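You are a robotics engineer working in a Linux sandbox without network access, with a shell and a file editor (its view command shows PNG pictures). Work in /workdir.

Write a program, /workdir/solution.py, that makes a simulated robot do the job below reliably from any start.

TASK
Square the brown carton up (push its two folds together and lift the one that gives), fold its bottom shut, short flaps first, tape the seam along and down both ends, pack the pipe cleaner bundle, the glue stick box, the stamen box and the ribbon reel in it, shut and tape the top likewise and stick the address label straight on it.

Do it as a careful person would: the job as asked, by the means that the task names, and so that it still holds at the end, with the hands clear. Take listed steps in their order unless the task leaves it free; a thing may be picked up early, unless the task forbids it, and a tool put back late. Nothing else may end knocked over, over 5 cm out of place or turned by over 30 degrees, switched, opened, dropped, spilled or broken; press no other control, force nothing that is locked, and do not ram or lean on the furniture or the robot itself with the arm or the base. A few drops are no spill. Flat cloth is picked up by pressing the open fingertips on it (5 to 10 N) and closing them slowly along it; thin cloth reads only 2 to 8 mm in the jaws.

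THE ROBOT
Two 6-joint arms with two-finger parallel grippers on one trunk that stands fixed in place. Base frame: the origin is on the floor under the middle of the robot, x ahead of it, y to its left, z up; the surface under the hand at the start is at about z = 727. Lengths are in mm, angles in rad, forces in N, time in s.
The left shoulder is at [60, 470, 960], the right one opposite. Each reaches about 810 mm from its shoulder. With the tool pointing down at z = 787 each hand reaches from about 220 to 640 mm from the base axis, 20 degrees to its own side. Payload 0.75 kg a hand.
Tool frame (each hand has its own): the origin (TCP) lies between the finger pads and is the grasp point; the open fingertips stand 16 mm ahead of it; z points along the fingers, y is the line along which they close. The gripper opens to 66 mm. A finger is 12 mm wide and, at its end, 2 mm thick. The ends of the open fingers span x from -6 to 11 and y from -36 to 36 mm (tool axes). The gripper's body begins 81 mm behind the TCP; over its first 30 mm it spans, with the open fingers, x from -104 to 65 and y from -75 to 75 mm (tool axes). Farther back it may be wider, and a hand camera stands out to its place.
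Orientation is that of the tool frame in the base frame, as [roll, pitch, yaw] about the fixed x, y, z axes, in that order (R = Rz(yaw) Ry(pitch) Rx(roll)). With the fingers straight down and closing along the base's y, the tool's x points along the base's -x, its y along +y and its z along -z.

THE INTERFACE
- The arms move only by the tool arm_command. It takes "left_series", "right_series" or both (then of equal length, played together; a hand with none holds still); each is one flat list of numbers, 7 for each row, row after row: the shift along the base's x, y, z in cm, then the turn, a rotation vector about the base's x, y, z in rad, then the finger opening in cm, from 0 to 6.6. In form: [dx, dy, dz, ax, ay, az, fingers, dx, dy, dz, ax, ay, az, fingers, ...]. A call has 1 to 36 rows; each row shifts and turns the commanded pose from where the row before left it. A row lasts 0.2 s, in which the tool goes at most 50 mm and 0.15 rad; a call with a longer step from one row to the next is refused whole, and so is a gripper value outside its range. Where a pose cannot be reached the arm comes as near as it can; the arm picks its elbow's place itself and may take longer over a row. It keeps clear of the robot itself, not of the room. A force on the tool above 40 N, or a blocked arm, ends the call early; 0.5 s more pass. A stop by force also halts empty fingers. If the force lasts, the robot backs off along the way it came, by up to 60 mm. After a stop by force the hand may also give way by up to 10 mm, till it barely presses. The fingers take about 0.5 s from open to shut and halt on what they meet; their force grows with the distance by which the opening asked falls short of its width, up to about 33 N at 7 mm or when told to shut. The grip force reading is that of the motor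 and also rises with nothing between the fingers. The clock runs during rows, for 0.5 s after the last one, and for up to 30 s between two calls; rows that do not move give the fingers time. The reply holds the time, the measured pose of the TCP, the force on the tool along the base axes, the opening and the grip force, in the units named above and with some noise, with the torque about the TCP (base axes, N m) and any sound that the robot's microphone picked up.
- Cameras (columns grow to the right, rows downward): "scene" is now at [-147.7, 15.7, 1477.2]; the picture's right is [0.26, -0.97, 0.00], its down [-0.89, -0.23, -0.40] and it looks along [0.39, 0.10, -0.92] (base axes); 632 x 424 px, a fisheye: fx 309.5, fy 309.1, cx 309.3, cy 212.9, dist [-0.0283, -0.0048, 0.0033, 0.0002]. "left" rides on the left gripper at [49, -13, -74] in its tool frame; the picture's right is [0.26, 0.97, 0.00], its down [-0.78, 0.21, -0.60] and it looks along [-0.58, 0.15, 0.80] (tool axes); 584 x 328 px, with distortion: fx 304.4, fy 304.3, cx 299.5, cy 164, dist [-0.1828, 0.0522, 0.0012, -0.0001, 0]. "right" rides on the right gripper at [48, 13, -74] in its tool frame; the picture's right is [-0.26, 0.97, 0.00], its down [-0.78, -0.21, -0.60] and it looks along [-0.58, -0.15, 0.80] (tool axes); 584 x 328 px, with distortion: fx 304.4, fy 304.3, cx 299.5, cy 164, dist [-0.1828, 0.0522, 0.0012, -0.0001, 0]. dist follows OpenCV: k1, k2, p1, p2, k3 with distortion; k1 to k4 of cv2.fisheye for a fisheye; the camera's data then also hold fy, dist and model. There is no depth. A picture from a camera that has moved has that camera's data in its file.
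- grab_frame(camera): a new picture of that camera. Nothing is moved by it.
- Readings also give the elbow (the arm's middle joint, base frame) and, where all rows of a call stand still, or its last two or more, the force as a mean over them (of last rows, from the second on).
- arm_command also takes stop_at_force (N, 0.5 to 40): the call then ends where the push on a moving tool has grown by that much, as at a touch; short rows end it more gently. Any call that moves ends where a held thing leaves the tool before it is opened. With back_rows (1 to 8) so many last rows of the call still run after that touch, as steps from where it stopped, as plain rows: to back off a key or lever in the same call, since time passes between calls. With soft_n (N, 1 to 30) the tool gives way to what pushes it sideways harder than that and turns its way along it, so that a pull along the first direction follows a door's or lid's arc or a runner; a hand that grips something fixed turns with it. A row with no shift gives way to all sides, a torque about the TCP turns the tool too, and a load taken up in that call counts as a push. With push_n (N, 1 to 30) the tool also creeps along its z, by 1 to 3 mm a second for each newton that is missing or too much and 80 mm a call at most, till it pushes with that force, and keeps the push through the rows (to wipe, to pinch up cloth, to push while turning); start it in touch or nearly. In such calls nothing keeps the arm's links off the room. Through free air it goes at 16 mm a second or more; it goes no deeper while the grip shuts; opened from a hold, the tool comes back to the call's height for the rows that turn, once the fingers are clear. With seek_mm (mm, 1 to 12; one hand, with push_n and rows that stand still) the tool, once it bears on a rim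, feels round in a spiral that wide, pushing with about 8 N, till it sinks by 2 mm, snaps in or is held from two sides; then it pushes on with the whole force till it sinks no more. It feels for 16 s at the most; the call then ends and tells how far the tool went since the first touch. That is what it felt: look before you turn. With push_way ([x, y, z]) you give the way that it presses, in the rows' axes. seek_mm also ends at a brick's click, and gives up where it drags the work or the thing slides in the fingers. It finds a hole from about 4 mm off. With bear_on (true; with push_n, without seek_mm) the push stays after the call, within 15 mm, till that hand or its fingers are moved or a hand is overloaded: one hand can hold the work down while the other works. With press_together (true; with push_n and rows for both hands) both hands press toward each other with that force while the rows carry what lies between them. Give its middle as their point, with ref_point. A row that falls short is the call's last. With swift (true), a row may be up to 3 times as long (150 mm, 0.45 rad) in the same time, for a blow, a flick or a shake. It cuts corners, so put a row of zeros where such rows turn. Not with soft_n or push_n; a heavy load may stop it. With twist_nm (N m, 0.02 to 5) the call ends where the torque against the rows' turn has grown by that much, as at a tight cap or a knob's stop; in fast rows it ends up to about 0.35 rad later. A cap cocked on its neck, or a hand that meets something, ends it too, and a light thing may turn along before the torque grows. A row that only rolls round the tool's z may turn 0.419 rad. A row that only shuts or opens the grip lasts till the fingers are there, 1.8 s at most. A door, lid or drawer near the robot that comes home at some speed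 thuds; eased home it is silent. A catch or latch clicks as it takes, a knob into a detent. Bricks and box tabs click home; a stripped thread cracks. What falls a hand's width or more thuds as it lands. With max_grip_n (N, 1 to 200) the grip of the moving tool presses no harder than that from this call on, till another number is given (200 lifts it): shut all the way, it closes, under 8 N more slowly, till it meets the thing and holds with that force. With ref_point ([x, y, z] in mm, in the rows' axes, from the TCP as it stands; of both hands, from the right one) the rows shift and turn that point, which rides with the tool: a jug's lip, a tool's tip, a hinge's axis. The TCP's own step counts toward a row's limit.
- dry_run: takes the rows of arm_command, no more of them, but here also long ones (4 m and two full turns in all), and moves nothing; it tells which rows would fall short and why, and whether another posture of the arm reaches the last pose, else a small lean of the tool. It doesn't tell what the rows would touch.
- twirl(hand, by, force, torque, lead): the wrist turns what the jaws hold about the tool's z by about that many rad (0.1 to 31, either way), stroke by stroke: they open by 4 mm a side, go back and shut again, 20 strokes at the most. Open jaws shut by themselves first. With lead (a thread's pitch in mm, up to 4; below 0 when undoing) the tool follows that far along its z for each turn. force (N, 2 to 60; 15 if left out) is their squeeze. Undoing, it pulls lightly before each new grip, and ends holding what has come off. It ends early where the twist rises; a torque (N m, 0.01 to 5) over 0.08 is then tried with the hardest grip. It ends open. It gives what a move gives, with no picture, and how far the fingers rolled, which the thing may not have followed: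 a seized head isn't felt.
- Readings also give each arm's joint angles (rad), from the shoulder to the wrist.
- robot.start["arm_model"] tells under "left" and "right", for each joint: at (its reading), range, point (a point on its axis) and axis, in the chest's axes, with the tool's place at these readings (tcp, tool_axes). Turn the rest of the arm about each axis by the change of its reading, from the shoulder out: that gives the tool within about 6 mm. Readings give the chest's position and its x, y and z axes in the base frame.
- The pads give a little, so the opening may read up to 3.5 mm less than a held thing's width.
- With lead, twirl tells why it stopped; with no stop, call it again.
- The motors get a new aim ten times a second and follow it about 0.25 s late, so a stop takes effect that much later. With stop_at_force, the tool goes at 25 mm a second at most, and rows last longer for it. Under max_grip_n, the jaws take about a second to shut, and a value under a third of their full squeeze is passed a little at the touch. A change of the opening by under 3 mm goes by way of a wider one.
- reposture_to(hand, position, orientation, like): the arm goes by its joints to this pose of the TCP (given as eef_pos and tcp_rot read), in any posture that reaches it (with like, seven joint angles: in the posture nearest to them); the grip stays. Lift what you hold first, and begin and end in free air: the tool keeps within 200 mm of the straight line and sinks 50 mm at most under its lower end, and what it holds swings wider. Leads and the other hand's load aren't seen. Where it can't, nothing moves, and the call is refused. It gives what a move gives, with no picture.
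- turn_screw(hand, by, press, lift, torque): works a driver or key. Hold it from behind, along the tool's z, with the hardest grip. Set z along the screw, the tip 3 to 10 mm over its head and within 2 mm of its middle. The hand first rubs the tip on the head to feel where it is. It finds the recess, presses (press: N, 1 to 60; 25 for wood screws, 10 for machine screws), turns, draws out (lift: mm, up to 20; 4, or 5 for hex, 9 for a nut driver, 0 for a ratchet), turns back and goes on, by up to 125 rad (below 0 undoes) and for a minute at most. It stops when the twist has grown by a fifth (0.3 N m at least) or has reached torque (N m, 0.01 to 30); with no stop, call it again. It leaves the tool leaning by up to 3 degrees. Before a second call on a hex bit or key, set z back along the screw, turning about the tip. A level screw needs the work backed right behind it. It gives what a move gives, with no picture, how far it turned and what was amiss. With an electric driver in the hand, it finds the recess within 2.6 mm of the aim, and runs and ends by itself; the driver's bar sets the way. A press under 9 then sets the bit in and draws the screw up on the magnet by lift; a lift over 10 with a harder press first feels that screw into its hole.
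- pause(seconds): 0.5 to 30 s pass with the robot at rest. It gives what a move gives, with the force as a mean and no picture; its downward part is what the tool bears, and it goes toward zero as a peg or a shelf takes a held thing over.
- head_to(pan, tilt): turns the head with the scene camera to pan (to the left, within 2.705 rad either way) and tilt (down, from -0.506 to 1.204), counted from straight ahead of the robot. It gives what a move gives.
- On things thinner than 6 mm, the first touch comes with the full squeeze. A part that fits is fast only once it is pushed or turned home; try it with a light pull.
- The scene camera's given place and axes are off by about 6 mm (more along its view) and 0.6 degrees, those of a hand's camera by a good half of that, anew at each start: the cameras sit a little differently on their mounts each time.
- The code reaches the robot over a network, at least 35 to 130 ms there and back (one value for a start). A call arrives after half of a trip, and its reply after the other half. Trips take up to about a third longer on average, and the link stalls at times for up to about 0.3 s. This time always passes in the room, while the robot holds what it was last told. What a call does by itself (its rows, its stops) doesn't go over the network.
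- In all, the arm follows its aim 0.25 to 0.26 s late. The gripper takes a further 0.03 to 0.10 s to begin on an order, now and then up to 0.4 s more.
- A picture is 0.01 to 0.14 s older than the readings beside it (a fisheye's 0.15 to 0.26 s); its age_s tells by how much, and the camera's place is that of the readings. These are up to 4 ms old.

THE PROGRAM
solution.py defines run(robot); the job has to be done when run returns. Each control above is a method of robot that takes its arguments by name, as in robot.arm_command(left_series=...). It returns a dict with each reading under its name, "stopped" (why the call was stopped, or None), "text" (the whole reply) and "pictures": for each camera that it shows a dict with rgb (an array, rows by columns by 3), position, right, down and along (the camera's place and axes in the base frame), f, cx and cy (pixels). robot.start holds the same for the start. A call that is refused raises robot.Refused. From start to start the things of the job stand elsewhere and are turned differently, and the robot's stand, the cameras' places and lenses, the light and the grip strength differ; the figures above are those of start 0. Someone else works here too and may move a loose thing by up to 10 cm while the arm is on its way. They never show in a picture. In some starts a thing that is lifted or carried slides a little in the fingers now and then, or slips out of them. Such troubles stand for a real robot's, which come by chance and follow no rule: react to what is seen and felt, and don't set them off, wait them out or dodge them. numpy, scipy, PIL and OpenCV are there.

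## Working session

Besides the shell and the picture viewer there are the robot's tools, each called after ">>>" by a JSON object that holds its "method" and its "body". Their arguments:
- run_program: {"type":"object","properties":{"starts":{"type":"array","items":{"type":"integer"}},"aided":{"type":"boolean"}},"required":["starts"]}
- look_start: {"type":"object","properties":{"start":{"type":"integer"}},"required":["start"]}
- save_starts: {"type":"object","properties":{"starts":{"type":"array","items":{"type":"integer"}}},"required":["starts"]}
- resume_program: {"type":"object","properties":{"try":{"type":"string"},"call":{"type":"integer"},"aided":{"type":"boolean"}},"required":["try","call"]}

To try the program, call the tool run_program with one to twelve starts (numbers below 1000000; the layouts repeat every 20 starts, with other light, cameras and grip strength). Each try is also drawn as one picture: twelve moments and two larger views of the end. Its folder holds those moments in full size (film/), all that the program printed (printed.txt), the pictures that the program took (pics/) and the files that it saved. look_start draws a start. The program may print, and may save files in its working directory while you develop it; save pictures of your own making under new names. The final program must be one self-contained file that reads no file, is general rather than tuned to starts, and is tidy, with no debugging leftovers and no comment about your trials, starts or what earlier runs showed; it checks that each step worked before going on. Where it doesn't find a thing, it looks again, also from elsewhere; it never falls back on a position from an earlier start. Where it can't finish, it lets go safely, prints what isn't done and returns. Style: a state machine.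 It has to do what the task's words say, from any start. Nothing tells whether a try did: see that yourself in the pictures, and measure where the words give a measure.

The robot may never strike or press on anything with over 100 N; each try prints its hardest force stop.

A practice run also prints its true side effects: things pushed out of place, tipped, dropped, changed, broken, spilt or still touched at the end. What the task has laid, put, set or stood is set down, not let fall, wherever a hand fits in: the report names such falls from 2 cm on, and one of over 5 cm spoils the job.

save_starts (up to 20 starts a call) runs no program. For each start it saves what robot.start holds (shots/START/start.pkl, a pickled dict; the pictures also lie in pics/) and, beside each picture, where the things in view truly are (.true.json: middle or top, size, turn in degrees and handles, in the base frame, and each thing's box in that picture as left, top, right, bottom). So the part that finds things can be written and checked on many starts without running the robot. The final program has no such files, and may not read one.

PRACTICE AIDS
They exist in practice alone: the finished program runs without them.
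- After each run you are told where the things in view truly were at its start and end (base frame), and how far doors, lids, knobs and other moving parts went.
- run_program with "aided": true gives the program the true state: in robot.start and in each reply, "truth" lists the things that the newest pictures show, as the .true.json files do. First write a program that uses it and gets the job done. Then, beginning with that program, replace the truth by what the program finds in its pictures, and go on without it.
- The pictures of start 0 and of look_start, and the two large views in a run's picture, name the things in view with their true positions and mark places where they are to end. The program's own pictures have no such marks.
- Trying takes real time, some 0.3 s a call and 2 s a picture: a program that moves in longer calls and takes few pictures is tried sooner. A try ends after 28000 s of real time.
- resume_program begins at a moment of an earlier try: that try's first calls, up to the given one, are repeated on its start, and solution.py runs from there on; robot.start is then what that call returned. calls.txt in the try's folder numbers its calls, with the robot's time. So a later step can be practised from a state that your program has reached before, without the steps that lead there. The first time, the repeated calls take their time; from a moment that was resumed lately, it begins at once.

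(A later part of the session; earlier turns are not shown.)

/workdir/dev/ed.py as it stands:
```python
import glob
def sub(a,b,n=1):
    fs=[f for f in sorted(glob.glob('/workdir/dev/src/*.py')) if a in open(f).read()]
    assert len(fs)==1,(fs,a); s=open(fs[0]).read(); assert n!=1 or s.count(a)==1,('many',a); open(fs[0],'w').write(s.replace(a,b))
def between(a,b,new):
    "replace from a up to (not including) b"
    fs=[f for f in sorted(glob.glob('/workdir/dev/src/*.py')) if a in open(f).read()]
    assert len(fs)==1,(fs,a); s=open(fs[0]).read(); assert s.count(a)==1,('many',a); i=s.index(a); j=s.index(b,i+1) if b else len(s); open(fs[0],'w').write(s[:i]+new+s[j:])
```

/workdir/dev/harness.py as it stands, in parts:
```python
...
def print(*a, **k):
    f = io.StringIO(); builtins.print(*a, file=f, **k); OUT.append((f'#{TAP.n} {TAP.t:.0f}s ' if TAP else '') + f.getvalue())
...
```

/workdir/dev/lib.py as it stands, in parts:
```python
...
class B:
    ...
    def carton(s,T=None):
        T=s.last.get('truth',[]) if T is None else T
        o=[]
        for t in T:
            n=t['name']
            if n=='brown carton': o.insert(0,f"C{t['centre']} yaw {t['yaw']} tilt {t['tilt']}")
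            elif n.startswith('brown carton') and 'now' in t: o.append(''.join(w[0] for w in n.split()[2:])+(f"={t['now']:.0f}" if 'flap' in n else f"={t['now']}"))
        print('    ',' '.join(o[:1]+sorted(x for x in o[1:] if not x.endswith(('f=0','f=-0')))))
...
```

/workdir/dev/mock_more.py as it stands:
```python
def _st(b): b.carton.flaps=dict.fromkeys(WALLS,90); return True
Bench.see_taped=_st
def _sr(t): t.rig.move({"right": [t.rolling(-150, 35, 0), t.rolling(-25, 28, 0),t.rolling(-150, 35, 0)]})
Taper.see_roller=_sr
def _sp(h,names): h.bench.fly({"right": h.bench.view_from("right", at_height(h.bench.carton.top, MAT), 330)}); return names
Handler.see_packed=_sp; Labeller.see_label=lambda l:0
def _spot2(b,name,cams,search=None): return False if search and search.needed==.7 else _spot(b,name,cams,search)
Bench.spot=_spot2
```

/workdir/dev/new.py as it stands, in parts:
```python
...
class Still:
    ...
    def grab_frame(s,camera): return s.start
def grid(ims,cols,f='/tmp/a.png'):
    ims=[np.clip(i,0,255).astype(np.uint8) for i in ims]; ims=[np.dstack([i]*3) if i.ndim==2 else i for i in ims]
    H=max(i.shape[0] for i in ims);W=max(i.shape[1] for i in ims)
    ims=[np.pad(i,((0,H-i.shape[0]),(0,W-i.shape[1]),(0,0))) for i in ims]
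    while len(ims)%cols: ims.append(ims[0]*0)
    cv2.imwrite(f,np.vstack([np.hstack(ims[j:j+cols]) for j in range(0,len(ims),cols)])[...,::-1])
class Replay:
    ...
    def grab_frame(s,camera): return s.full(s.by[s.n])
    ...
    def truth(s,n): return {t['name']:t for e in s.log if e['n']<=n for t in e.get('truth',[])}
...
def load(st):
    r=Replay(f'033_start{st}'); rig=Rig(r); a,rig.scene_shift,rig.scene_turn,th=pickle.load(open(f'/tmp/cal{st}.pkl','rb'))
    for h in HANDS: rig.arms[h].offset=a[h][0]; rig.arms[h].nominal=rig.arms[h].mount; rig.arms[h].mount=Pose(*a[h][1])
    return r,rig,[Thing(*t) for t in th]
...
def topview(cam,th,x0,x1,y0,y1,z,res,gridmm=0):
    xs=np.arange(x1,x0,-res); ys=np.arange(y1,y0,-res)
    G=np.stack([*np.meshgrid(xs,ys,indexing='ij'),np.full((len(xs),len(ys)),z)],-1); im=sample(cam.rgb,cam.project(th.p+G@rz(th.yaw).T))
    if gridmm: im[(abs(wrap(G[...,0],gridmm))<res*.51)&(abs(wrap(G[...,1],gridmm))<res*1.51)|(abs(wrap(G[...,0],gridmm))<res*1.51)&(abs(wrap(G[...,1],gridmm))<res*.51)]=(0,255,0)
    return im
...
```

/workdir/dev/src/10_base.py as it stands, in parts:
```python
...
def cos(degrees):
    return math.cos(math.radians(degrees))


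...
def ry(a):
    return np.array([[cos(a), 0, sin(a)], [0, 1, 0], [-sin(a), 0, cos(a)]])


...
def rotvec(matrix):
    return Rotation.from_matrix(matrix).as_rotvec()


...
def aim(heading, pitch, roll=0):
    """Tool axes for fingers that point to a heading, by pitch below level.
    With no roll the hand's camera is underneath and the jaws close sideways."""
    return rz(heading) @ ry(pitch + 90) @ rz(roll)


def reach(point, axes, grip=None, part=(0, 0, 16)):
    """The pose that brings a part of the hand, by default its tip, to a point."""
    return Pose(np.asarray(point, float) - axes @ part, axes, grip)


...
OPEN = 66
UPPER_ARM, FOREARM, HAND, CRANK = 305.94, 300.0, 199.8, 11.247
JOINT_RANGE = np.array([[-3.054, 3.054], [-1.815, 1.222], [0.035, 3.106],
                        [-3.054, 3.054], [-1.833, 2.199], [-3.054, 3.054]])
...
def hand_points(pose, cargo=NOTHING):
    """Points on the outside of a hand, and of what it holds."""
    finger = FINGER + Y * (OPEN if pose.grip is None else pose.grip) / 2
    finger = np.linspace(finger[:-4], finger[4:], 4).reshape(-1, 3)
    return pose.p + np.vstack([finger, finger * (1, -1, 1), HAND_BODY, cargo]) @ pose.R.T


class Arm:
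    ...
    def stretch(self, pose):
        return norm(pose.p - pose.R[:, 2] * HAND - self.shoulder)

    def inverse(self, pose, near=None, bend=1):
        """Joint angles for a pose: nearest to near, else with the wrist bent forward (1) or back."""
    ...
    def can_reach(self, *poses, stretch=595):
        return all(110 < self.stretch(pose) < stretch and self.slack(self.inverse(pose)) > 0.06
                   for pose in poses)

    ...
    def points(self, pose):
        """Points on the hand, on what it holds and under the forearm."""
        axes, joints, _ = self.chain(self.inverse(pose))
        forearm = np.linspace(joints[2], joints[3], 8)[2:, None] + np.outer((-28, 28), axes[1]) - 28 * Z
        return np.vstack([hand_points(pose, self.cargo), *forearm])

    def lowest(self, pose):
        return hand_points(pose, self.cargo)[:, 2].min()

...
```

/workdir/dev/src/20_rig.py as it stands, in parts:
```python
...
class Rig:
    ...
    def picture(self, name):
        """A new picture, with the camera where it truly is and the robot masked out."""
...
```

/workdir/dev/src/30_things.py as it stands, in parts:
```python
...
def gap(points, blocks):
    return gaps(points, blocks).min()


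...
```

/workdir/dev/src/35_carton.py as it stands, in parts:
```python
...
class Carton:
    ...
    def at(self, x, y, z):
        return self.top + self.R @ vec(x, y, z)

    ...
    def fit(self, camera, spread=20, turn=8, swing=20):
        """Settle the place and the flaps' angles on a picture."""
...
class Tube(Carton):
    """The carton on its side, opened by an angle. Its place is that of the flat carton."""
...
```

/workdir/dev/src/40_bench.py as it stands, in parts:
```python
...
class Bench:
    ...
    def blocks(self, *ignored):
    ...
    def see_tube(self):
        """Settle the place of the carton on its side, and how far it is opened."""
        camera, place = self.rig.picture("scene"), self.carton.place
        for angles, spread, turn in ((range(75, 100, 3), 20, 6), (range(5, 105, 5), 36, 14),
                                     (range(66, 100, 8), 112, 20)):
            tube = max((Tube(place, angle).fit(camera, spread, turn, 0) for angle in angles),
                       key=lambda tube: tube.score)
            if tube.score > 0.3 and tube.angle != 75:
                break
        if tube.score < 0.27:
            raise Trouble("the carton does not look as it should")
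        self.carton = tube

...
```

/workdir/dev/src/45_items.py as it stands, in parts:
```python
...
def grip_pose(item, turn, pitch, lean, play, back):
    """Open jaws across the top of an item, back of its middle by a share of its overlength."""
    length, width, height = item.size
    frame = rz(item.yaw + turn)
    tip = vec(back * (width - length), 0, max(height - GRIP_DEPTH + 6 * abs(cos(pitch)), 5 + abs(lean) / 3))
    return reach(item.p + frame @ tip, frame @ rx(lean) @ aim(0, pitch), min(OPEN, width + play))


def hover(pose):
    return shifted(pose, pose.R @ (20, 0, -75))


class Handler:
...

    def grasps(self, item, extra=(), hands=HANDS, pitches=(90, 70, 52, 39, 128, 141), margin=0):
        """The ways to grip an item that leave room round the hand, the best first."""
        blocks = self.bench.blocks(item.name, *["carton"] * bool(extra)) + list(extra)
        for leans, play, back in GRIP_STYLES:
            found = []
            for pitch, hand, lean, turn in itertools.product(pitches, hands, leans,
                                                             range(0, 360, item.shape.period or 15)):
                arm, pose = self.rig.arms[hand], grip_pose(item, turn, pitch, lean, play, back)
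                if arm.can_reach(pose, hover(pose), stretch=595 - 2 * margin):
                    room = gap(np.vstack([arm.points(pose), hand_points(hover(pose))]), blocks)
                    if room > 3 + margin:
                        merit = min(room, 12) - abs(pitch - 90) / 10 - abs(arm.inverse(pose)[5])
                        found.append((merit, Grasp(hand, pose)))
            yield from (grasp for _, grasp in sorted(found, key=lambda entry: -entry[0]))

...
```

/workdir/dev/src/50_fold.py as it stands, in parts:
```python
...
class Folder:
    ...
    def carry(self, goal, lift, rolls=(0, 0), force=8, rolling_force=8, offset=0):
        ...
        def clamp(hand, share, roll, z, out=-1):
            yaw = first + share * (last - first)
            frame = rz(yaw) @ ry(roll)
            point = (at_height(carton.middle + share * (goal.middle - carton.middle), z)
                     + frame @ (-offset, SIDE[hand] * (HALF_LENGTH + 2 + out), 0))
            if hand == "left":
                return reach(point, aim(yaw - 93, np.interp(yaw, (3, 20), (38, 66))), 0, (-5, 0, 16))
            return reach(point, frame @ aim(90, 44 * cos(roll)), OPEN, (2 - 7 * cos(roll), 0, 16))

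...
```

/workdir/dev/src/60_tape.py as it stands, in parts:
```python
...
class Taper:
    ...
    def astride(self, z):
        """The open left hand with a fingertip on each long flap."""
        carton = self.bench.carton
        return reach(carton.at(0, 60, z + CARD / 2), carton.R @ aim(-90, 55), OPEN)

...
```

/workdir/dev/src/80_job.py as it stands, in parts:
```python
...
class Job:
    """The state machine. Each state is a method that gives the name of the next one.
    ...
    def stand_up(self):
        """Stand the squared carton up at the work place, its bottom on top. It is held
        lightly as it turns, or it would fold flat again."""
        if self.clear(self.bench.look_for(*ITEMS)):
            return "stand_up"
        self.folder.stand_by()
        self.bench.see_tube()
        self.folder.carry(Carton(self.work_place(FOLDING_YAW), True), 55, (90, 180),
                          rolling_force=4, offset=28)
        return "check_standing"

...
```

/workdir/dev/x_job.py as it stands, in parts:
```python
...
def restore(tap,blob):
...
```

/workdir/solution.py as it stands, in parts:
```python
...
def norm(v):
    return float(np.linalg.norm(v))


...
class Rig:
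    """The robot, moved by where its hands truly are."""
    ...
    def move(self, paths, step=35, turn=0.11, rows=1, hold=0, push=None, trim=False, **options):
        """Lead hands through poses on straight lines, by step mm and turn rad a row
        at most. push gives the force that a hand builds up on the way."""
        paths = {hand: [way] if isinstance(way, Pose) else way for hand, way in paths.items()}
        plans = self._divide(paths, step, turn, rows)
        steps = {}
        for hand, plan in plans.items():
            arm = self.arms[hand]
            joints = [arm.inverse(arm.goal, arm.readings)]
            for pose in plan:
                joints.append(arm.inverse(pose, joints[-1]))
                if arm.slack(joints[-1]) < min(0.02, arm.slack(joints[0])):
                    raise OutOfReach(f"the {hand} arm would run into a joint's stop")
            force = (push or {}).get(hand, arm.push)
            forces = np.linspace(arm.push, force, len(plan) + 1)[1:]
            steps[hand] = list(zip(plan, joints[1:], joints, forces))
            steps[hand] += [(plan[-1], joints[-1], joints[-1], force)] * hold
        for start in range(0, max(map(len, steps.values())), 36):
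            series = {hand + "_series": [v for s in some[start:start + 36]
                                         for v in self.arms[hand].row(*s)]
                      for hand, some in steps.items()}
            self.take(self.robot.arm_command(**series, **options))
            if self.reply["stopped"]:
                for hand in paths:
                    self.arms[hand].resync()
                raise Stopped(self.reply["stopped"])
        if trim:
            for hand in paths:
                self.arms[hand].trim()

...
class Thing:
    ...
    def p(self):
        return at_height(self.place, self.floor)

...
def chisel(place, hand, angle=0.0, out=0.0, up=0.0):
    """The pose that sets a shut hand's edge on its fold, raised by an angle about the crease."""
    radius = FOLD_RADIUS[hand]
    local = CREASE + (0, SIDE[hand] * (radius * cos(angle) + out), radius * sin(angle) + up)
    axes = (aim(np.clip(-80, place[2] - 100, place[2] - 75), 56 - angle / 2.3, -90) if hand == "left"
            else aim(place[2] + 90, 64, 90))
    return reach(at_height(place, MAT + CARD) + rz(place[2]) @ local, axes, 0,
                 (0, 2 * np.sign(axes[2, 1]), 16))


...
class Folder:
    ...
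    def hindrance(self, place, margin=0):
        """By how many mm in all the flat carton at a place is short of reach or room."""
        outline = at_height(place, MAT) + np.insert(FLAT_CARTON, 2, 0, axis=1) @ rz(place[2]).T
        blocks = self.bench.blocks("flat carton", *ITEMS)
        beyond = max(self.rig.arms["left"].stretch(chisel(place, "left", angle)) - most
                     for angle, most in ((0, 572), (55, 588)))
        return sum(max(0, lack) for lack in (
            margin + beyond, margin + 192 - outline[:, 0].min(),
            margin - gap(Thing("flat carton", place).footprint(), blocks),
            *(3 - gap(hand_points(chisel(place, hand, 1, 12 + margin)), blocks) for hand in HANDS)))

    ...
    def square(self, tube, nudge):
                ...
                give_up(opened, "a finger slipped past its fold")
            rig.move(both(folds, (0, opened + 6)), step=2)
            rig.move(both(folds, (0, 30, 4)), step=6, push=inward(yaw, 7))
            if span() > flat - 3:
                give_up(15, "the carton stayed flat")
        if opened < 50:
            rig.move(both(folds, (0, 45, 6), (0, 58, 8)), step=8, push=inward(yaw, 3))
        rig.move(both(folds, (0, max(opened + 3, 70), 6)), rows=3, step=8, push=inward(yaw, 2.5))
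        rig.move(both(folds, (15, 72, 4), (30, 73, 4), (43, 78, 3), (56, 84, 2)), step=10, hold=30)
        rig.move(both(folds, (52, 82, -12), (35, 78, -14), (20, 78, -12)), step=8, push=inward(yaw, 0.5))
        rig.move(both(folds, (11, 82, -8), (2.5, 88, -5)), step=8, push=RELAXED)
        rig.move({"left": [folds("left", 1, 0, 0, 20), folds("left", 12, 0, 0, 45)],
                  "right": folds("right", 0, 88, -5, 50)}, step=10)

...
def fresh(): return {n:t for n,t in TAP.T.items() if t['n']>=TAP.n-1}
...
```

```bash
cd /workdir/dev; cat mock3.py; cat > st.py <<'E'
exec(open('/workdir/dev/tr.py').read().split('if __name__')[0])
exec(open('/workdir/dev/x_job.py').read().split('F0=[0]')[0])
def job_at(run,state,k=0):
    r=Replay(run); n,_,blob=[m for m in pickle.load(open(r.dir+'/marks.pkl','rb')) if m[1]==state][k]
    r.start=[e for e in r.log if e['n']<=n and 'left_eef_pos' in e][-1]; return r,restore(r,blob),n
E
cat > /tmp/q.py <<'E'
exec(open('/workdir/dev/st.py').read())
r,job,n=job_at('040_start12','pack',-1); b,h=job.bench,job.handler; it=b.things['ribbon reel']; print(it.place,b.things['label'].place)
G=list(h.grasps(it)); print(len(G))
for pitch in (70,52,39):
  for turn in range(-90,16,15):
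    pose=grip_pose(it,turn-it.yaw,pitch,0,24,0); arm=job.rig.arms['left']
    try: print(pitch,turn,round(arm.stretch(pose)),round(arm.stretch(hover(pose))),round(gap(arm.points(pose),b.blocks(it.name))),end=' | ')
    except Trouble: pass
print([ (k.place,k.half,k.top) for k in b.things['label'].blocks()])
E
python3 /tmp/q.py
```

```text
# kinematic mock with perfect perception: reach, joint jumps, clearances
exec(open('/workdir/dev/new.py').read())
import traceback
MATY={0:(353,-280),1:(453,-330),2:(353,-280),7:(403,-330),8:(453,-180),9:(353,-280),14:(403,-330),16:(453,-180)}
GUNX={0:531,1:618,2:529,4:578,5:529,7:598,8:609,9:509,13:617,14:604,12:669,16:609}
def world(i):
    s,T=shot(i); W={n:true_place(T,n) for n in ('flat carton','label')+ITEMN}
    if i in MATY: W['mat']=vec(*MATY[i],0)
    elif 'hamper tray' in T: W['mat']=true_place(T,'mat')
    else: m=find('mat',[Camera(s['pictures']['scene'])],(400,-230),(130,220),(0,0)).place; W['mat']=vec(round((m[0]-3)/50)*50+3,round((m[1]+30)/50)*50-30,0)
    W['tape gun']=vec(GUNX.get(i,W['mat'][0]+160),W['mat'][1]-352,10); return s,W
class Mock:
    class Refused(Exception): pass
    def __init__(s,i):
        s.start,s.W=world(i); s.st=dict(s.start,text='heard: rip, snap',stopped=None,pictures={}); s.rig=Rig(s); s.c={h:a.command for h,a in s.rig.arms.items()}; s.warn={}; s.calls=0; s.pics=0
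    def low(s,k,v,lim):
        if v<lim: k=[f.name+str(f.lineno) for f in traceback.extract_stack() if 'src/' in f.filename and 'rig' not in f.filename and f.name not in('fly','<genexpr>','roll')][-1]+':'+k; s.warn[k]=min(s.warn.get(k,1e9),round(float(v),1))
    def arm_command(s,**k):
        R={h:np.reshape(k.get(h+'_series',[]),(-1,7)) for h in HANDS}; n=max(map(len,R.values())); s.calls+=1
        for j in range(n):
            P={}
            for h,a in s.rig.arms.items():
                if len(R[h]):
                    r=R[h][j]; s.c[h]=Pose(s.c[h].p+r[:3]*10,rotmat(r[3:6])@s.c[h].R); q=a.inverse(s.c[h],a.readings); q=q-a.lead(q,0*q,ZERO)
                    s.low(h[0]+'jump',-abs(q-a.readings).max(),-.6); a.readings=q; s.st[h+'_grip_width']=r[6]*10 or 45*s.job.rig.arms[h].loaded; s.low(h[0]+'j5',abs(np.degrees(q[4])),0)
                P[h]=hand_points(a.pose()._replace(grip=s.st[h+'_grip_width']),s.job.rig.arms[h].cargo)
                if len(R[h]) and norm(s.job.rig.arms[h].push)<7:
                    B=s.job.bench; fixed=B.blocks('carton',*B.things)
                    for n,bl in [('plat',fixed[:1]),('leaf',fixed[1:])]+[(n,t.blocks()) for n,t in B.things.items() if n not in('mat','flat carton') and not(n in ITEMS and norm(t.p-a.pose().p)<60) and not(n=='tape gun' and 'gun' in s.job.state) and not(n=='label' and s.job.state=='stick_label')]:
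                        s.low(h[0]+'-'+n[:4],gap(P[h],bl),2)
            s.low('hands',np.linalg.norm(P['left'][:,None]-P['right'],axis=2).min(),0 if s.job.state=='check_tape' else 25)
        for h,a in s.job.rig.arms.items(): s.st[h+'_joint angles']=np.insert(a.inverse(a.goal,s.rig.arms[h].readings),2,0)
        s.st['t']+=.6+.2*max(map(len,R.values()))
        return dict(s.st)
    def pause(s,**k): return dict(s.st)
    head_to=pause
class FakeCam:
    def colour(s,n): return np.ones((9,9),np.float32)
    def project(s,p): return np.full(np.shape(p)[:-1]+(2,),4.)
def _pic(rig,name): rig.robot.pics+=1; return FakeCam()
Rig.picture=_pic
def _spot(b,name,cams,search=None): p=b.rig.robot.W[name]; b.things[name]=Thing(name,p,b.floor_at(p) if name in ITEMS else TABLE); return True
Bench.spot=_spot; Bench.see_carton=lambda b,*a,**k:b.rig.picture('scene'); calibrate=lambda *a:{1:999}
Bench.see_tube=Bench.see_carton; Bench.see_flat=lambda b,c:b.things["flat carton"].place
def _w(rig,h):
    w=rig.reply[h+'_grip_width']; st=rig.robot.job.state
    return w or (30 if sys._getframe(1).f_code.co_name=='pick' or st in('make_room','pack') else 21.8 if 'gun' in st or 'tape' in st else 0 if 'label' in st else 2.5)
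Rig.width=_w
_d=Folder.drag
def _drag(f,place,side,shift): _d(f,place,side,shift); m=f.rig.robot; m.W['flat carton']=dragged(place,side,shift); m.log.append(f"drag{side}{shift[:2].astype(int)}>{m.W['flat carton'].astype(int)}")
Folder.drag=_drag
_s=Handler.shift
def _shift(h,name,*a): r=_s(h,name,*a); m=h.rig.robot; m.W[name]=h.bench.things[name].place; m.log.append(f'{name[:4]}>{m.W[name].astype(int) if r else None}'); return r
Handler.shift=_shift
if os.path.exists('/workdir/dev/mock_more.py'): exec(open('/workdir/dev/mock_more.py').read())
def one(i):
    m=Mock(i); m.log=[]; m.job=job=Job(m); t0=time.time()
    try:
        for _ in range(90):
            if job.state: job.state=getattr(job,job.state)()
    except Trouble as e:
        import traceback; m.log.append(f'FAIL {job.state}: {e} '+'<'.join(f'{f.name}:{f.lineno}' for f in traceback.extract_tb(e.__traceback__)[:0:-1]))
    return ' '.join([f"{i}: t={m.st['t']:.0f} calls={m.calls} pics={m.pics} cpu={time.time()-t0:.0f}",*m.log,*(f'{k}={v}' for k,v in m.warn.items())])
if __name__=='__main__':
    import multiprocessing as mp
    for o in mp.Pool(2).imap(one,list(map(int,sys.argv[1:])) or range(20)): o=' '.join(o.split()); print(o if len(o)<620 else o[:200]+' ... '+o[-400:])
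[586.4  39.  -78.8] [525.5 146.1  -3.5]
0
52 -75 580 534 -30 | 52 -60 560 503 -30 | 52 -45 550 487 -31 | 52 -30 552 489 -31 | 52 -15 564 509 -25 | 52 0 586 544 -13 | 39 -90 594 563 -53 | 39 -75 559 509 -45 | 39 -60 533 467 -47 | 39 -45 520 446 -39 | 39 -30 522 449 -39 | 39 -15 538 476 -29 | 39 0 567 521 -12 | 39 15 604 577 0 | [(array([563.4, 143.8,  -3.5]), (60.0, 60.0), 801.0), (array([492.6, 148.1,  -3.5]), (12.0, 31.0), 801.0)]
```

```bash
cd /workdir/dev; cat > /tmp/q.py <<'E'
exec(open('/workdir/dev/st.py').read())
r,job,n=job_at('040_start12','square',0); b,h=job.bench,job.handler; it=b.things['ribbon reel']; print(it.place,b.things['label'].place,it.size)
G=list(h.grasps(it)); print(len(G))
for pitch in (45,39,33):
  for turn in range(15,76,15):
    pose=grip_pose(it,turn-it.yaw,pitch,0,24,0); arm=job.rig.arms['right']
    try: print(pitch,turn,round(arm.stretch(pose)),round(arm.stretch(hover(pose))),round(gap(arm.points(pose),b.blocks(it.name))),round(arm.lowest(pose)),end=' | ')
    except Trouble: pass
m=[k for k,c in r.frames if c=='scene' and k<=n][-1]; cam=r.pic(job.rig,m)
grid([topview(cam,b.things['label'],-80,160,-160,100,z,.5,20) for z in (725,775)],2)
E
python3 /tmp/q.py; grep -n "label\|feeder" src/30_things.py
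```

```text
[586.4  39.  -80.1] [525.5 146.1  -3.5] [48.  47.7 26. ]
0
45 30 589 522 10 734 | 45 45 583 513 16 734 | 45 60 591 525 23 734 | 39 15 597 539 0 733 | 39 30 577 507 10 733 | 39 45 570 496 16 733 | 39 60 579 510 23 733 | 39 75 600 544 32 733 | 33 15 589 530 1 733 | 33 30 567 495 10 733 | 33 45 560 483 12 733 | 33 60 569 498 24 733 | 33 75 593 536 27 733 | 44:    "label": Shape([Part(oblong(90, 62), 75, 75.5, "white")], 180, 
206:        labels = cv2.connectedComponents(dark, connectivity=4)[1]
207:        finger = np.argwhere(labels == np.bincount(labels[dark > 0]).argmax())[:, ::-1]
```

View /tmp/a.png

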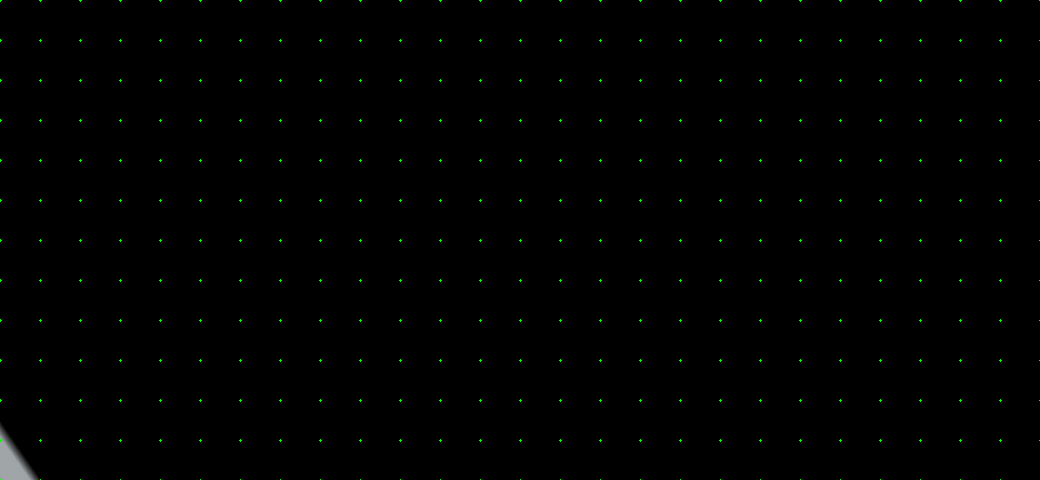

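```bash
cd /workdir/dev; cat > /tmp/q.py <<'E'
exec(open('/workdir/dev/st.py').read())
r,job,n=job_at('040_start12','square',0); b,h=job.bench,job.handler; it=b.things['ribbon reel']; print(it.shape.period)
for pitch in (52,45,39):
  for turn in range(30,61,15):
    pose=grip_pose(it,turn-it.yaw,pitch,0,24,0); arm=job.rig.arms['right']
    print(pitch,turn,round(arm.stretch(pose)),arm.can_reach(pose),arm.can_reach(hover(pose)),np.degrees(arm.inverse(pose)[3:]) if arm.stretch(pose)<604 else '',np.degrees(arm.inverse(hover(pose))[3:]),gap(hand_points(hover(pose)),b.blocks(it.name)))
E
python3 /tmp/q.py
```

```text
0
52 30 606 False True  [-24.1  29.4  36.5] 43.875601483469616
52 45 601 False True [ 1.1 40.3 -1.8] [ 2.  24.1 -2.8] 61.66930400083086
52 60 607 False True  [ 26.2  30.9 -40.2] 60.086730636075046
45 30 589 False True [-26.4  28.9  36.2] [-47.6  19.   60.3] 47.087401318283625
45 45 583 False True [ 2.2 22.7 -2.9] [ 5.8  9.6 -6.7] 48.02276077018467
45 60 591 False True [ 28.5  30.5 -39.5] [ 49.1  21.1 -63.5] 47.9396506497108
39 30 577 False True [-45.3  19.9  55.2] [-84.5  16.   97.6] 29.184692786022765
39 45 570 False True [ 5.1 10.9 -5.8] [ 153.1    2.4 -154. ] 31.419039014088124
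39 60 579 False True [ 47.1  21.9 -58.2] [ 81.8  18.2 -96.6] 37.03987095209597
```

```bash
cd /workdir/dev; cat > /tmp/e.py <<'E'
exec(open('/workdir/dev/ed.py').read())
sub("pitches=(90, 70, 52, 39, 128, 141)","pitches=(90, 70, 52, 39, 33)")
sub("merit = min(room, 12) - abs(pitch - 90) / 10 - abs","merit = min(room, 12) + pitch / 10 - abs")
sub("6 * abs(cos(pitch)), 5 +","6 * cos(pitch), 5 +")
sub("[-1.815, 1.222]","[-1.815, 1.262]")
sub("carton.R @ aim(-90, 55), OPEN)","carton.R @ aim(-95, 48), OPEN)")
sub('''                return reach(point, aim(yaw - 93, np.interp(yaw, (3, 20), (38, 66))), 0, (-5, 0, 16))
''','''                spin = 110 * (np.mean(rolls) - roll) / max(1, np.ptp(rolls))
                axes = aim(max(yaw, 0) - 93, np.interp(yaw, (3, 20), (38, 66)), spin)
                return reach(point, axes, 0, (-5 * cos(spin), 0, 16))
''')
between("        for angles, spread, turn in ((range(75, 100, 3), 20, 6)","        if tube.score < 0.27:",'''        for angles, spread, turn in ((range(66, 100, 8), 36, 8), (range(5, 105, 5), 36, 14),
                                     (range(66, 100, 8), 112, 20)):
            tube = best(place, angles, spread, turn)
            tube = best(tube.place, range(tube.angle - 10, tube.angle + 11, 2), 16, 2)
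            if tube.score > 0.36:
                break
''')
sub('''        camera, place = self.rig.picture("scene"), self.carton.place
''','''        camera, place = self.rig.picture("scene"), self.carton.place

        def best(place, angles, spread, turn):
            return max((Tube(place, angle).fit(camera, spread, turn, 0) for angle in angles),
                       key=lambda tube: tube.score)

''')
E
python3 /tmp/e.py; cat > /tmp/q.py <<'E'
exec(open('/workdir/dev/st.py').read())
r,job,n=job_at('040_start12','square',0); b,h=job.bench,job.handler; it=b.things['ribbon reel']; print(len(list(h.grasps(it))))
print(np.degrees(rotvec(aim(-90,38,-10)@aim(-90,38,10).T)), np.degrees(rotvec(ry(100)@ry(90).T)))
for run in ('040_start3','040_start7','040_start5','040_start16'):
  for st,k in (('check_square',0),('check_square',1),('check_square',2)):
    try: r,job,n=job_at(run,st,k)
    except IndexError: continue
    m=[k for k,c in r.frames if c=='scene' and k>n][0]; r.at(job.rig,m); t0=time.time()
    try: job.bench.see_tube(); c=job.bench.carton; T=r.truth(m); print(run,m,c.place,c.angle,round(c.score,2),T['brown carton left wall']['now'],T['brown carton']['centre'],round(time.time()-t0))
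    except Trouble as e: print(run,e); break
E
python3 /tmp/q.py
```

```text
27
[ 0.  15.8 12.3] [ 0. 10.  0.]
040_start3 56 [ 435.  -211.6  -13.8] 76 0.41 77.3 [451.0, -139.0, 729.0] 3
040_start3 69 [ 437.5 -253.1  -14.8] 92 0.4 92.3 [457.0, -181.0, 729.0] 3
040_start7 72 [ 365.8 -300.3    1.8] 86 0.46 86.1 [368.0, -225.0, 729.0] 3
040_start7 96 [ 390.  -284.     3.2] 90 0.44 91.1 [391.0, -211.0, 729.0] 3
040_start7 120 [ 386.5 -269.5    3.8] 88 0.46 87.3 [387.0, -193.0, 729.0] 4
040_start5 67 [ 450.  -225.7    0.6] 78 0.45 78.4 [449.0, -149.0, 729.0] 3
040_start5 91 [ 394.  -297.5    4.2] 92 0.45 91.1 [389.0, -219.0, 729.0] 3
040_start5 115 [ 395.  -288.5    3.2] 90 0.46 91.1 [391.0, -214.0, 729.0] 3
040_start16 the carton does not look as it should
```

```bash
cd /workdir/dev; cat > /tmp/e.py <<'E'
exec(open('/workdir/dev/ed.py').read())
sub("(-5 * cos(spin), 0, 16)","(-5, 0, 16)")
E
python3 /tmp/e.py; cat > x_fine.py <<'E'
def extra():
    take=Rig.take
    def t(rig,r):
        take(rig,r)
        if sys._getframe(1).f_code.co_name=='move' and rig.arms['left'].goal.p[2]<990 and any(norm(a.push) for a in rig.arms.values()):
            rig.robot.grab_frame(camera='scene'); T=fresh(); c=T.get('brown carton'); l=T.get('brown carton left wall')
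            L,R=((a.pose().p+16*a.pose().R[:,2]) for a in rig.arms.values())
            print('L',L[1:],'R',R[1:],'lw',l and l['now'],'Lfold',l and l['pivot'][1:],'tilt',c and c['tilt'],c and c['centre'][1:])
    Rig.take=t
E
./bld from=040_start16:square stop=check_square fails=1 x_fine.py; sed -i 's/steps.values())), 36)/steps.values())), 4)/; s/start + 36/start + 4/' ../solution.py
```

```text
resume 040_start16 39
```

>>> {"method": "resume_program", "body": {"try": "040_start16", "call": 39, "aided": true}}

```text
start 16: the program ran to its end; ended at 126 s after 73 calls; force stops 0; side effects: none; picture: runs/041_start16/film.png
truly, at the start (base frame, mm): brown carton middle [433.0, -105.0, 729.0], turned -90.0 degrees; pipe cleaner bundle middle [383.0, 82.0, 737.0], turned 0.0 degrees; brown carton inside top [388.0, -105.0, 805.0], turned -90.0 degrees; glue stick box middle [363.0, 155.0, 734.0], turned -2.0 degrees; stamen box middle [376.0, 247.0, 739.0], turned -163.0 degrees; ribbon reel middle [488.0, 140.0, 737.0], turned 92.0 degrees; address label middle [556.0, 145.0, 800.0], turned -90.0 degrees; brown carton front bottom flap middle [344.0, -105.0, 729.0], turned to 0.0 degrees (shut 90.0, open 0.0); brown carton back bottom flap middle [344.0, -255.0, 738.0], turned to 0.0 degrees (shut 90.0, open 0.0); brown carton left bottom flap middle [348.0, -75.0, 735.0], turned to 0.0 degrees (shut 90.0, open 0.0); brown carton back wall middle [433.0, -255.0, 738.0], turned to 178.0 degrees (shut 90.0, open 0.0); brown carton left wall middle [433.0, -75.0, 735.0], turned to 2.0 degrees (shut 90.0, open 0.0); brown carton front top flap middle [522.0, -105.0, 729.0], turned to 0.0 degrees (shut 90.0, open 0.0); brown carton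 back top flap middle [522.0, -255.0, 738.0], turned to 0.0 degrees (shut 90.0, open 0.0); brown carton left top flap middle [518.0, -75.0, 735.0], turned to 0.0 degrees (shut 90.0, open 0.0); label feeder middle [594.0, 145.0, 762.0], turned -90.0 degrees
truly, at the end (base frame, mm): brown carton middle [431.0, -79.0, 830.0], turned -93.0 degrees; pipe cleaner bundle middle [383.0, 82.0, 737.0], turned 0.0 degrees; glue stick box middle [363.0, 155.0, 734.0], turned -2.0 degrees; stamen box middle [376.0, 247.0, 739.0], turned -163.0 degrees; ribbon reel middle [488.0, 140.0, 737.0], turned 92.0 degrees; address label middle [556.0, 145.0, 800.0], turned -90.0 degrees; brown carton back wall middle [422.0, -232.0, 831.0], turned to 107.7 degrees (shut 90.0, open 0.0); brown carton back bottom flap middle [334.0, -227.0, 831.0], turned to 0.0 degrees (shut 90.0, open 0.0); brown carton back top flap middle [511.0, -237.0, 831.0], turned to -0.0 degrees (shut 90.0, open 0.0); brown carton left wall middle [429.0, -124.0, 933.0], turned to 72.3 degrees (shut 90.0, open 0.0); brown carton front top flap middle [520.0, -84.0, 830.0], turned to 0.1 degrees (shut 90.0, open 0.0); brown carton front bottom flap middle [342.0, -74.0, 830.0], turned to 0.0 degrees (shut 90.0, open 0.0); brown carton left bottom flap middle [344.0, -119.0, 933.0], turned to 0.0 degrees (shut 90.0, open 0.0); brown carton left top flap middle [513.0, -128.0, 933.0], turned to 0.0 degrees (shut 90.0, open 0.0); label feeder middle [594.0, 145.0, 762.0], turned -90.0 degrees; brown carton right wall middle [425.0, -187.0, 729.0], turned to 72.3 degrees (shut 90.0, open 0.0)
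truly, parts that move: brown carton front bottom flap turns from 90 (shut) to 0 (open) degrees: 0 at the start, 0 to 0 on the way, 0 at the end; brown carton back bottom flap turns from 90 (shut) to 0 (open) degrees: 0 at the start, 0 to 0 on the way, 0 at the end; brown carton left bottom flap turns from 90 (shut) to 0 (open) degrees: 0 at the start, 0 to 0 on the way, 0 at the end; brown carton back wall turns from 90 (shut) to 0 (open) degrees: 178 at the start, 45 to 178 on the way, 107.7 at the end; brown carton left wall turns from 90 (shut) to 0 (open) degrees: 2 at the start, 2 to 135 on the way, 72.3 at the end; brown carton front top flap turns from 90 (shut) to 0 (open) degrees: 0 at the start, 0 to 0.1 on the way, 0.1 at the end; brown carton back top flap turns from 90 (shut) to 0 (open) degrees: 0 at the start, 0 to 0 on the way, -0 at the end; brown carton left top flap turns from 90 (shut) to 0 (open) degrees: 0 at the start, 0 to 0 on the way, 0 at the end
```

```bash
cd /workdir/dev; ./pr 041 130
```

```text
#50 81s L [ -0.3 729.4] R [-362.4  735.3] lw 2.0 Lfold [-153.0, 736.0] tilt 0 [-108.0, 729.0]
#52 82s L [ -0.2 729.4] R [-362.5  735.4] lw 2.0 Lfold [-153.0, 736.0] tilt 0 [-108.0, 729.0]
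#54 83s L [ -0.5 729.7] R [-362.3  743.5] lw 5.1 Lfold [-153.0, 744.0] tilt 0 [-108.0, 729.0]
#56 85s L [ -0.5 729.7] R [-361.1  751.6] lw 8.3 Lfold [-152.0, 753.0] tilt 0 [-109.0, 729.0]
#58 86s L [ -1.1 729.1] R [-356.5  773.1] lw 16.6 Lfold [-147.0, 774.0] tilt 0 [-109.0, 729.0]
#60 88s L [ -1.4 729.4] R [-348.6  795. ] lw 25.6 Lfold [-139.0, 796.0] tilt 0 [-109.0, 729.0]
#62 89s L [ -1.6 729.8] R [-340.   811.6] lw 32.9 Lfold [-131.0, 812.0] tilt 0 [-110.0, 729.0]
#64 90s L [ -2.3 729.8] R [-323.8  832.6] lw 43.4 Lfold [-114.0, 834.0] tilt 0 [-110.0, 729.0]
#66 92s L [ -4.6 729. ] R [-304.9  852.4] lw 55.2 Lfold [-95.0, 855.0] tilt 0 [-114.0, 729.0]
#68 93s L [ -7.2 729.6] R [-288.   865.2] lw 63.2 Lfold [-79.0, 866.0] tilt 0 [-116.0, 730.0]
#70 94s L [ -6.9 729.1] R [-261.4  878.3] lw 73.9 Lfold [-52.0, 877.0] tilt 1 [-117.0, 731.0]
#72 96s L [ -9.4 762.5] R [-257.9  878.6] lw 84.4 Lfold [-51.0, 911.0] tilt 9 [-117.0, 748.0]
#74 97s L [-16.9 798.2] R [-255.3  877.1] lw 95.3 Lfold [-57.0, 947.0] tilt 19 [-119.0, 765.0]
#76 99s L [-34.3 834.1] R [-252.9  877.6] lw 107.2 Lfold [-71.0, 984.0] tilt 30 [-127.0, 783.0]
#78 100s L [-56.8 863.8] R [-244.   878.9] lw 122.2 Lfold [-83.0, 1016.0] tilt 41 [-139.0, 798.0]
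#80 102s L [-83.  893.1] R [-233.4  880.1] lw 135.0 Lfold [-107.0, 1049.0] tilt 54 [-145.0, 815.0]
#82 103s L [-100.6  905.3] R [-225.5  880.8] lw 135.0 Lfold [-169.0, 1078.0] tilt 76 [-118.0, 853.0]
#84 104s L [-100.9  906.2] R [-225.2  881.4] lw 135.0 Lfold [-168.0, 1078.0] tilt 76 [-118.0, 853.0]
#86 106s L [-100.2  906.2] R [-225.2  881.4] lw 135.0 Lfold [-168.0, 1078.0] tilt 76 [-118.0, 853.0]
#88 107s L [-100.2  906.2] R [-225.   881.7] lw 135.0 Lfold [-168.0, 1078.0] tilt 76 [-118.0, 853.0]
#90 108s L [-100.5  906.4] R [-225.   881.8] lw 135.0 Lfold [-168.0, 1078.0] tilt 76 [-118.0, 853.0]
#92 110s L [-100.5  906.4] R [-225.   880.9] lw 135.0 Lfold [-168.0, 1078.0] tilt 76 [-118.0, 853.0]
#94 111s L [-100.5  906.4] R [-225.   880.9] lw 135.0 Lfold [-168.0, 1078.0] tilt 76 [-118.0, 853.0]
#96 113s L [-100.5  906.4] R [-225.8  880.9] lw 135.0 Lfold [-168.0, 1078.0] tilt 76 [-118.0, 853.0]
#98 114s L [-87.3 883.6] R [-230.5  869. ] lw 122.7 Lfold [-188.0, 1041.0] tilt 77 [-104.0, 831.0]
#100 116s L [-67.7 859.8] R [-235.6  865.2] lw 76.8 Lfold [-214.0, 935.0] tilt 77 [-87.0, 832.0]
#102 117s L [-43.6 837.4] R [-240.9  862.7] lw 76.8 Lfold [-214.0, 935.0] tilt 77 [-87.0, 832.0]
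#104 118s L [-27.8 811.3] R [-242.3  862.7] lw 76.8 Lfold [-214.0, 935.0] tilt 77 [-87.0, 832.0]
#106 120s L [-15.1 790.6] R [-243.3  864. ] lw 76.8 Lfold [-214.0, 935.0] tilt 77 [-87.0, 832.0]
#108 121s L [ -5.6 762.9] R [-235.4  869.9] lw 76.8 Lfold [-214.0, 935.0] tilt 77 [-87.0, 832.0]
#112 126s == square -> check_square lw=72 rw=72
```

```bash
cd /workdir/dev; cat > /tmp/e.py <<'E'
exec(open('/workdir/dev/ed.py').read())
sub("56 - angle / 2.3","56 - angle / 3.8")
sub("(15, 72, 4), (30, 73, 4), (43, 78, 3), (56, 84, 2)), step=10, hold=30)","(15, 73, 4), (30, 79, 4), (40, 85, 3), (48, 90, 2)), step=10, hold=34)")
sub("(52, 82, -12), (35, 78, -14), (20, 78, -12))","(44, 87, -6), (33, 80, -8), (20, 78, -8))")
sub("((0, 572), (55, 588))","((0, 572), (48, 588))")
E
python3 /tmp/e.py; ./bld from=040_start16:square stop=fold_short_flaps fails=1 x_fine.py; sed -i 's/steps.values())), 36)/steps.values())), 8)/; s/start + 36/start + 8/; s/rolling_force=4/rolling_force=6/' ../solution.py; sed -i 's/rolling_force=4/rolling_force=6/' src/80_job.py
```

```text
resume 040_start16 39
```

>>> {"method": "resume_program", "body": {"try": "040_start16", "call": 39, "aided": true}}

```text
start 16: the program ran to its end; ended at 173 s after 85 calls; force stops 0; side effects: none; picture: runs/042_start16/film.png
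truly, at the start (base frame, mm): brown carton middle [433.0, -105.0, 729.0], turned -90.0 degrees; pipe cleaner bundle middle [383.0, 82.0, 737.0], turned 0.0 degrees; brown carton inside top [388.0, -105.0, 805.0], turned -90.0 degrees; glue stick box middle [363.0, 155.0, 734.0], turned -2.0 degrees; stamen box middle [376.0, 247.0, 739.0], turned -163.0 degrees; ribbon reel middle [488.0, 140.0, 737.0], turned 92.0 degrees; address label middle [556.0, 145.0, 800.0], turned -90.0 degrees; brown carton front bottom flap middle [344.0, -105.0, 729.0], turned to 0.0 degrees (shut 90.0, open 0.0); brown carton back bottom flap middle [344.0, -255.0, 738.0], turned to 0.0 degrees (shut 90.0, open 0.0); brown carton left bottom flap middle [348.0, -75.0, 735.0], turned to 0.0 degrees (shut 90.0, open 0.0); brown carton back wall middle [433.0, -255.0, 738.0], turned to 178.0 degrees (shut 90.0, open 0.0); brown carton left wall middle [433.0, -75.0, 735.0], turned to 2.0 degrees (shut 90.0, open 0.0); brown carton front top flap middle [522.0, -105.0, 729.0], turned to 0.0 degrees (shut 90.0, open 0.0); brown carton back top flap middle [522.0, -255.0, 738.0], turned to 0.0 degrees (shut 90.0, open 0.0); brown carton left top flap middle [518.0, -75.0, 735.0], turned to 0.0 degrees (shut 90.0, open 0.0); label feeder middle [594.0, 145.0, 762.0], turned -90.0 degrees
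truly, at the end (base frame, mm): brown carton middle [280.0, -160.0, 853.0], turned -88.0 degrees; pipe cleaner bundle middle [383.0, 82.0, 737.0], turned 0.0 degrees; brown carton inside top [356.0, -157.0, 898.0], turned -88.0 degrees; glue stick box middle [363.0, 155.0, 734.0], turned -2.0 degrees; stamen box middle [376.0, 247.0, 739.0], turned -163.0 degrees; ribbon reel middle [488.0, 140.0, 737.0], turned 92.0 degrees; address label middle [556.0, 145.0, 800.0], turned -90.0 degrees; brown carton left bottom flap middle [353.0, -48.0, 938.0], turned to 0.0 degrees (shut 90.0, open 0.0); brown carton right bottom flap middle [360.0, -262.0, 938.0], turned to 0.0 degrees (shut 90.0, open 0.0); brown carton left wall middle [353.0, -48.0, 853.0], turned to 91.2 degrees (shut 90.0, open 0.0); brown carton right wall middle [360.0, -262.0, 853.0], turned to 91.2 degrees (shut 90.0, open 0.0); brown carton front bottom flap middle [280.0, -160.0, 942.0], turned to 0.1 degrees (shut 90.0, open 0.0); brown carton back bottom flap middle [433.0, -151.0, 942.0], turned to 0.0 degrees (shut 90.0, open 0.0); brown carton left top flap middle [353.0, -48.0, 769.0], turned to 0.0 degrees (shut 90.0, open 0.0); brown carton right top flap middle [360.0, -262.0, 769.0], turned to 0.0 degrees (shut 90.0, open 0.0); brown carton back wall middle [433.0, -151.0, 853.0], turned to 88.8 degrees (shut 90.0, open 0.0)
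truly, parts that move: brown carton front bottom flap turns from 90 (shut) to 0 (open) degrees: 0 at the start, 0 to 0.1 on the way, 0.1 at the end; brown carton back bottom flap turns from 90 (shut) to 0 (open) degrees: 0 at the start, 0 to 0 on the way, 0 at the end; brown carton left bottom flap turns from 90 (shut) to 0 (open) degrees: 0 at the start, 0 to 0 on the way, 0 at the end; brown carton back wall turns from 90 (shut) to 0 (open) degrees: 178 at the start, 45 to 178 on the way, 88.8 at the end; brown carton left wall turns from 90 (shut) to 0 (open) degrees: 2 at the start, 2 to 135 on the way, 91.2 at the end; brown carton front top flap turns from 90 (shut) to 0 (open) degrees: 0 at the start, -0.7 to 0.1 on the way, -0.7 at the end; brown carton back top flap turns from 90 (shut) to 0 (open) degrees: 0 at the start, 0 to 1.3 on the way, 1.3 at the end; brown carton left top flap turns from 90 (shut) to 0 (open) degrees: 0 at the start, 0 to 0 on the way, 0 at the end
```

```bash
cd /workdir/dev; ./pr 042 130 | tail -n +6 | sed 's/Lfold[^]]*]//'
```

```text
#57 88s L [ -7.2 731. ] R [-288.9  866.1] lw 62.6  tilt 1 [-117.0, 730.0]
#59 90s L [ -7.1 730.4] R [-260.5  880. ] lw 74.0  tilt 1 [-117.0, 731.0]
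#61 92s L [-19.4 800.1] R [-248.4  879. ] lw 99.5  tilt 19 [-123.0, 764.0]
#63 94s L [-55.1 863.7] R [-222.2  882.7] lw 129.7  tilt 39 [-140.0, 797.0]
#65 96s L [-64.2 886.7] R [-218.8  880.9] lw 135.0  tilt 48 [-137.0, 808.0]
#67 99s L [-64.2 886.7] R [-218.6  880.6] lw 135.0  tilt 48 [-137.0, 808.0]
#69 101s L [-64.3 886.4] R [-218.4  880.9] lw 135.0  tilt 48 [-137.0, 808.0]
#71 103s L [-64.3 886.4] R [-218.4  880.9] lw 135.0  tilt 48 [-137.0, 808.0]
#73 105s L [-64.3 886.4] R [-218.1  881.5] lw 135.0  tilt 48 [-137.0, 808.0]
#75 107s L [-34.4 846.2] R [-231.7  878.9] lw 117.2  tilt 34 [-125.0, 788.0]
#77 109s L [-11.4 795. ] R [-241.1  878.1] lw 99.1  tilt 18 [-115.0, 762.0]
#79 111s L [  4.2 740.3] R [-224.9  879.6] lw 89.1  tilt 3 [-109.0, 734.0]
#82 115s == square -> check_square lw=81
#86 121s   tube [ 436.4 -181.    -5. ] 80 0.45
#86 121s == check_square -> stand_up lw=81
#90 130s   spot ribbon reel True 1 [8.7 0.7 0. ] 1.0
#94 137s   tube [ 436.4 -181.    -5. ] 80 0.45
#99 147s L [ -8.5 829. ] R [-226.1  834. ] lw 89.7  tilt 0 [-118.0, 729.0]
#101 149s L [ -7.9 912.7] R [-225.8  923.9] lw 87.9  tilt 2 [-117.0, 815.0]
#103 150s L [ -8. 926.] R [-225.8  936.5] lw 88.0  tilt 2 [-117.0, 828.0]
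#105 152s L [-42.7 927.7] R [-261.6  936.6] lw 88.9  tilt 1 [-154.0, 830.0]
#107 153s L [-42.9 928. ] R [-261.7  937.3] lw 88.9  tilt 1 [-154.0, 830.0]
#109 155s L [-43.2 926. ] R [-265.4  932.4] lw 88.3  tilt 30 [-156.0, 841.0]
#111 158s L [-43.1 915.8] R [-267.2  918.8] lw 89.1  tilt 60 [-159.0, 868.0]
#113 160s L [-44.5 904.1] R [-269.4  902.2] lw 91.4  tilt 91 [-161.0, 906.0]
#115 161s L [-43.3 860.1] R [-268.4  859.1] lw 91.9  tilt 89 [-161.0, 859.0]
#117 162s L [-42.2 850.9] R [-266.9  853.6] lw 91.5  tilt 90 [-159.0, 853.0]
#119 166s == stand_up -> check_standing lw=91 rw=91
#124 173s   fit [ 362.5 -155.5    5.2] err [ 8.9 -0.3  1.8] 0.34 [0, 0, 0, 0]
#124 173s == check_standing -> fold_short_flaps lw=91 rw=91
```

```bash
cd /workdir/dev; sed -i "s/ _after('square',vec(8,12,3));//" mock_more.py; cat >> mock_more.py <<'E'
    _sq=Job.square
    def _square(j): r=_sq(j); j.bench.carton.place=j.bench.carton.place+RNG[0].choice((-1,1),3)*(8,12,3); return r
    Job.square=_square
E
cat > mk <<'E'
#!/bin/bash
cd /workdir/dev; export OMP_NUM_THREADS=1; python3 mock3.py "$@" > /tmp/m1 2>&1; sed -E 's/ (drag-?1\[[^]]*\]|[a-z]{4})>(\[[^]]*\]|None)/./g; s/calls=[0-9]* pics=[0-9]* cpu=[0-9]*//' /tmp/m1 | cut -c1-250
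E
chmod +x mk; PERT=1 bash mk
```

```text
0: t=968 ...... pick62:r-plat=1.4
1: t=948 ....
2: t=994 ..... shift106:l-plat=-18.1 shift106:r-plat=-2.9 carry176:r-leaf=-4.2 peel193:l-plat=0.3
3: t=152 . FAIL fold_short_flaps: the left arm does not reach [ 371. -141. 892.] inverse:197<move:129<fold_short_flaps:191<fold_short_flaps:160
4: t=989 ....... fetch64:rjump=-1.0 put_back69:rjump=-1.0
5: t=939 ..... square129:l-pipe=0.4
6: t=174 .. FAIL fold_short_flaps: the left arm does not reach [ 371. -141. 892.] inverse:197<move:129<fold_short_flaps:191<fold_short_flaps:160
7: t=917 .... pick62:r-stam=1.1
8: t=931 .... fetch64:rjump=-0.7
9: t=1011 ......... peel193:l-plat=0.5
10: t=676 ....... FAIL fold_short_flaps: the left arm would run into a joint's stop move:131<fold_short_flaps:191<fold_short_flaps:160
11: t=943 ..... fetch64:rjump=-0.9 put_back69:rjump=-0.8 peel193:l-plat=0.1
12: t=155 . FAIL fold_short_flaps: the left arm does not reach [ 371. -141. 892.] inverse:197<move:129<fold_short_flaps:191<fold_short_flaps:160
13: t=941 ......
14: t=418 .. FAIL spread_flaps: the left arm does not reach [ 313. -166. 959.] inverse:197<arm_command:24<move:140<fly:54<spread_long_flaps:255<spread_flaps:212
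15: t=926 ....
16: t=956 ......
17: t=174 .. FAIL fold_short_flaps: the left arm does not reach [ 371. -141. 892.] inverse:197<move:129<fold_short_flaps:191<fold_short_flaps:160
18: t=172 .. FAIL fold_short_flaps: the left arm does not reach [ 371. -141. 892.] inverse:197<move:129<fold_short_flaps:191<fold_short_flaps:160
19: t=956 ..... fetch64:rjump=-0.6 put_back69:rjump=-0.6 put_back75:r-plat=0.4 carry175:r-tape=-1.1 carry176:r-tape=-1.2
```

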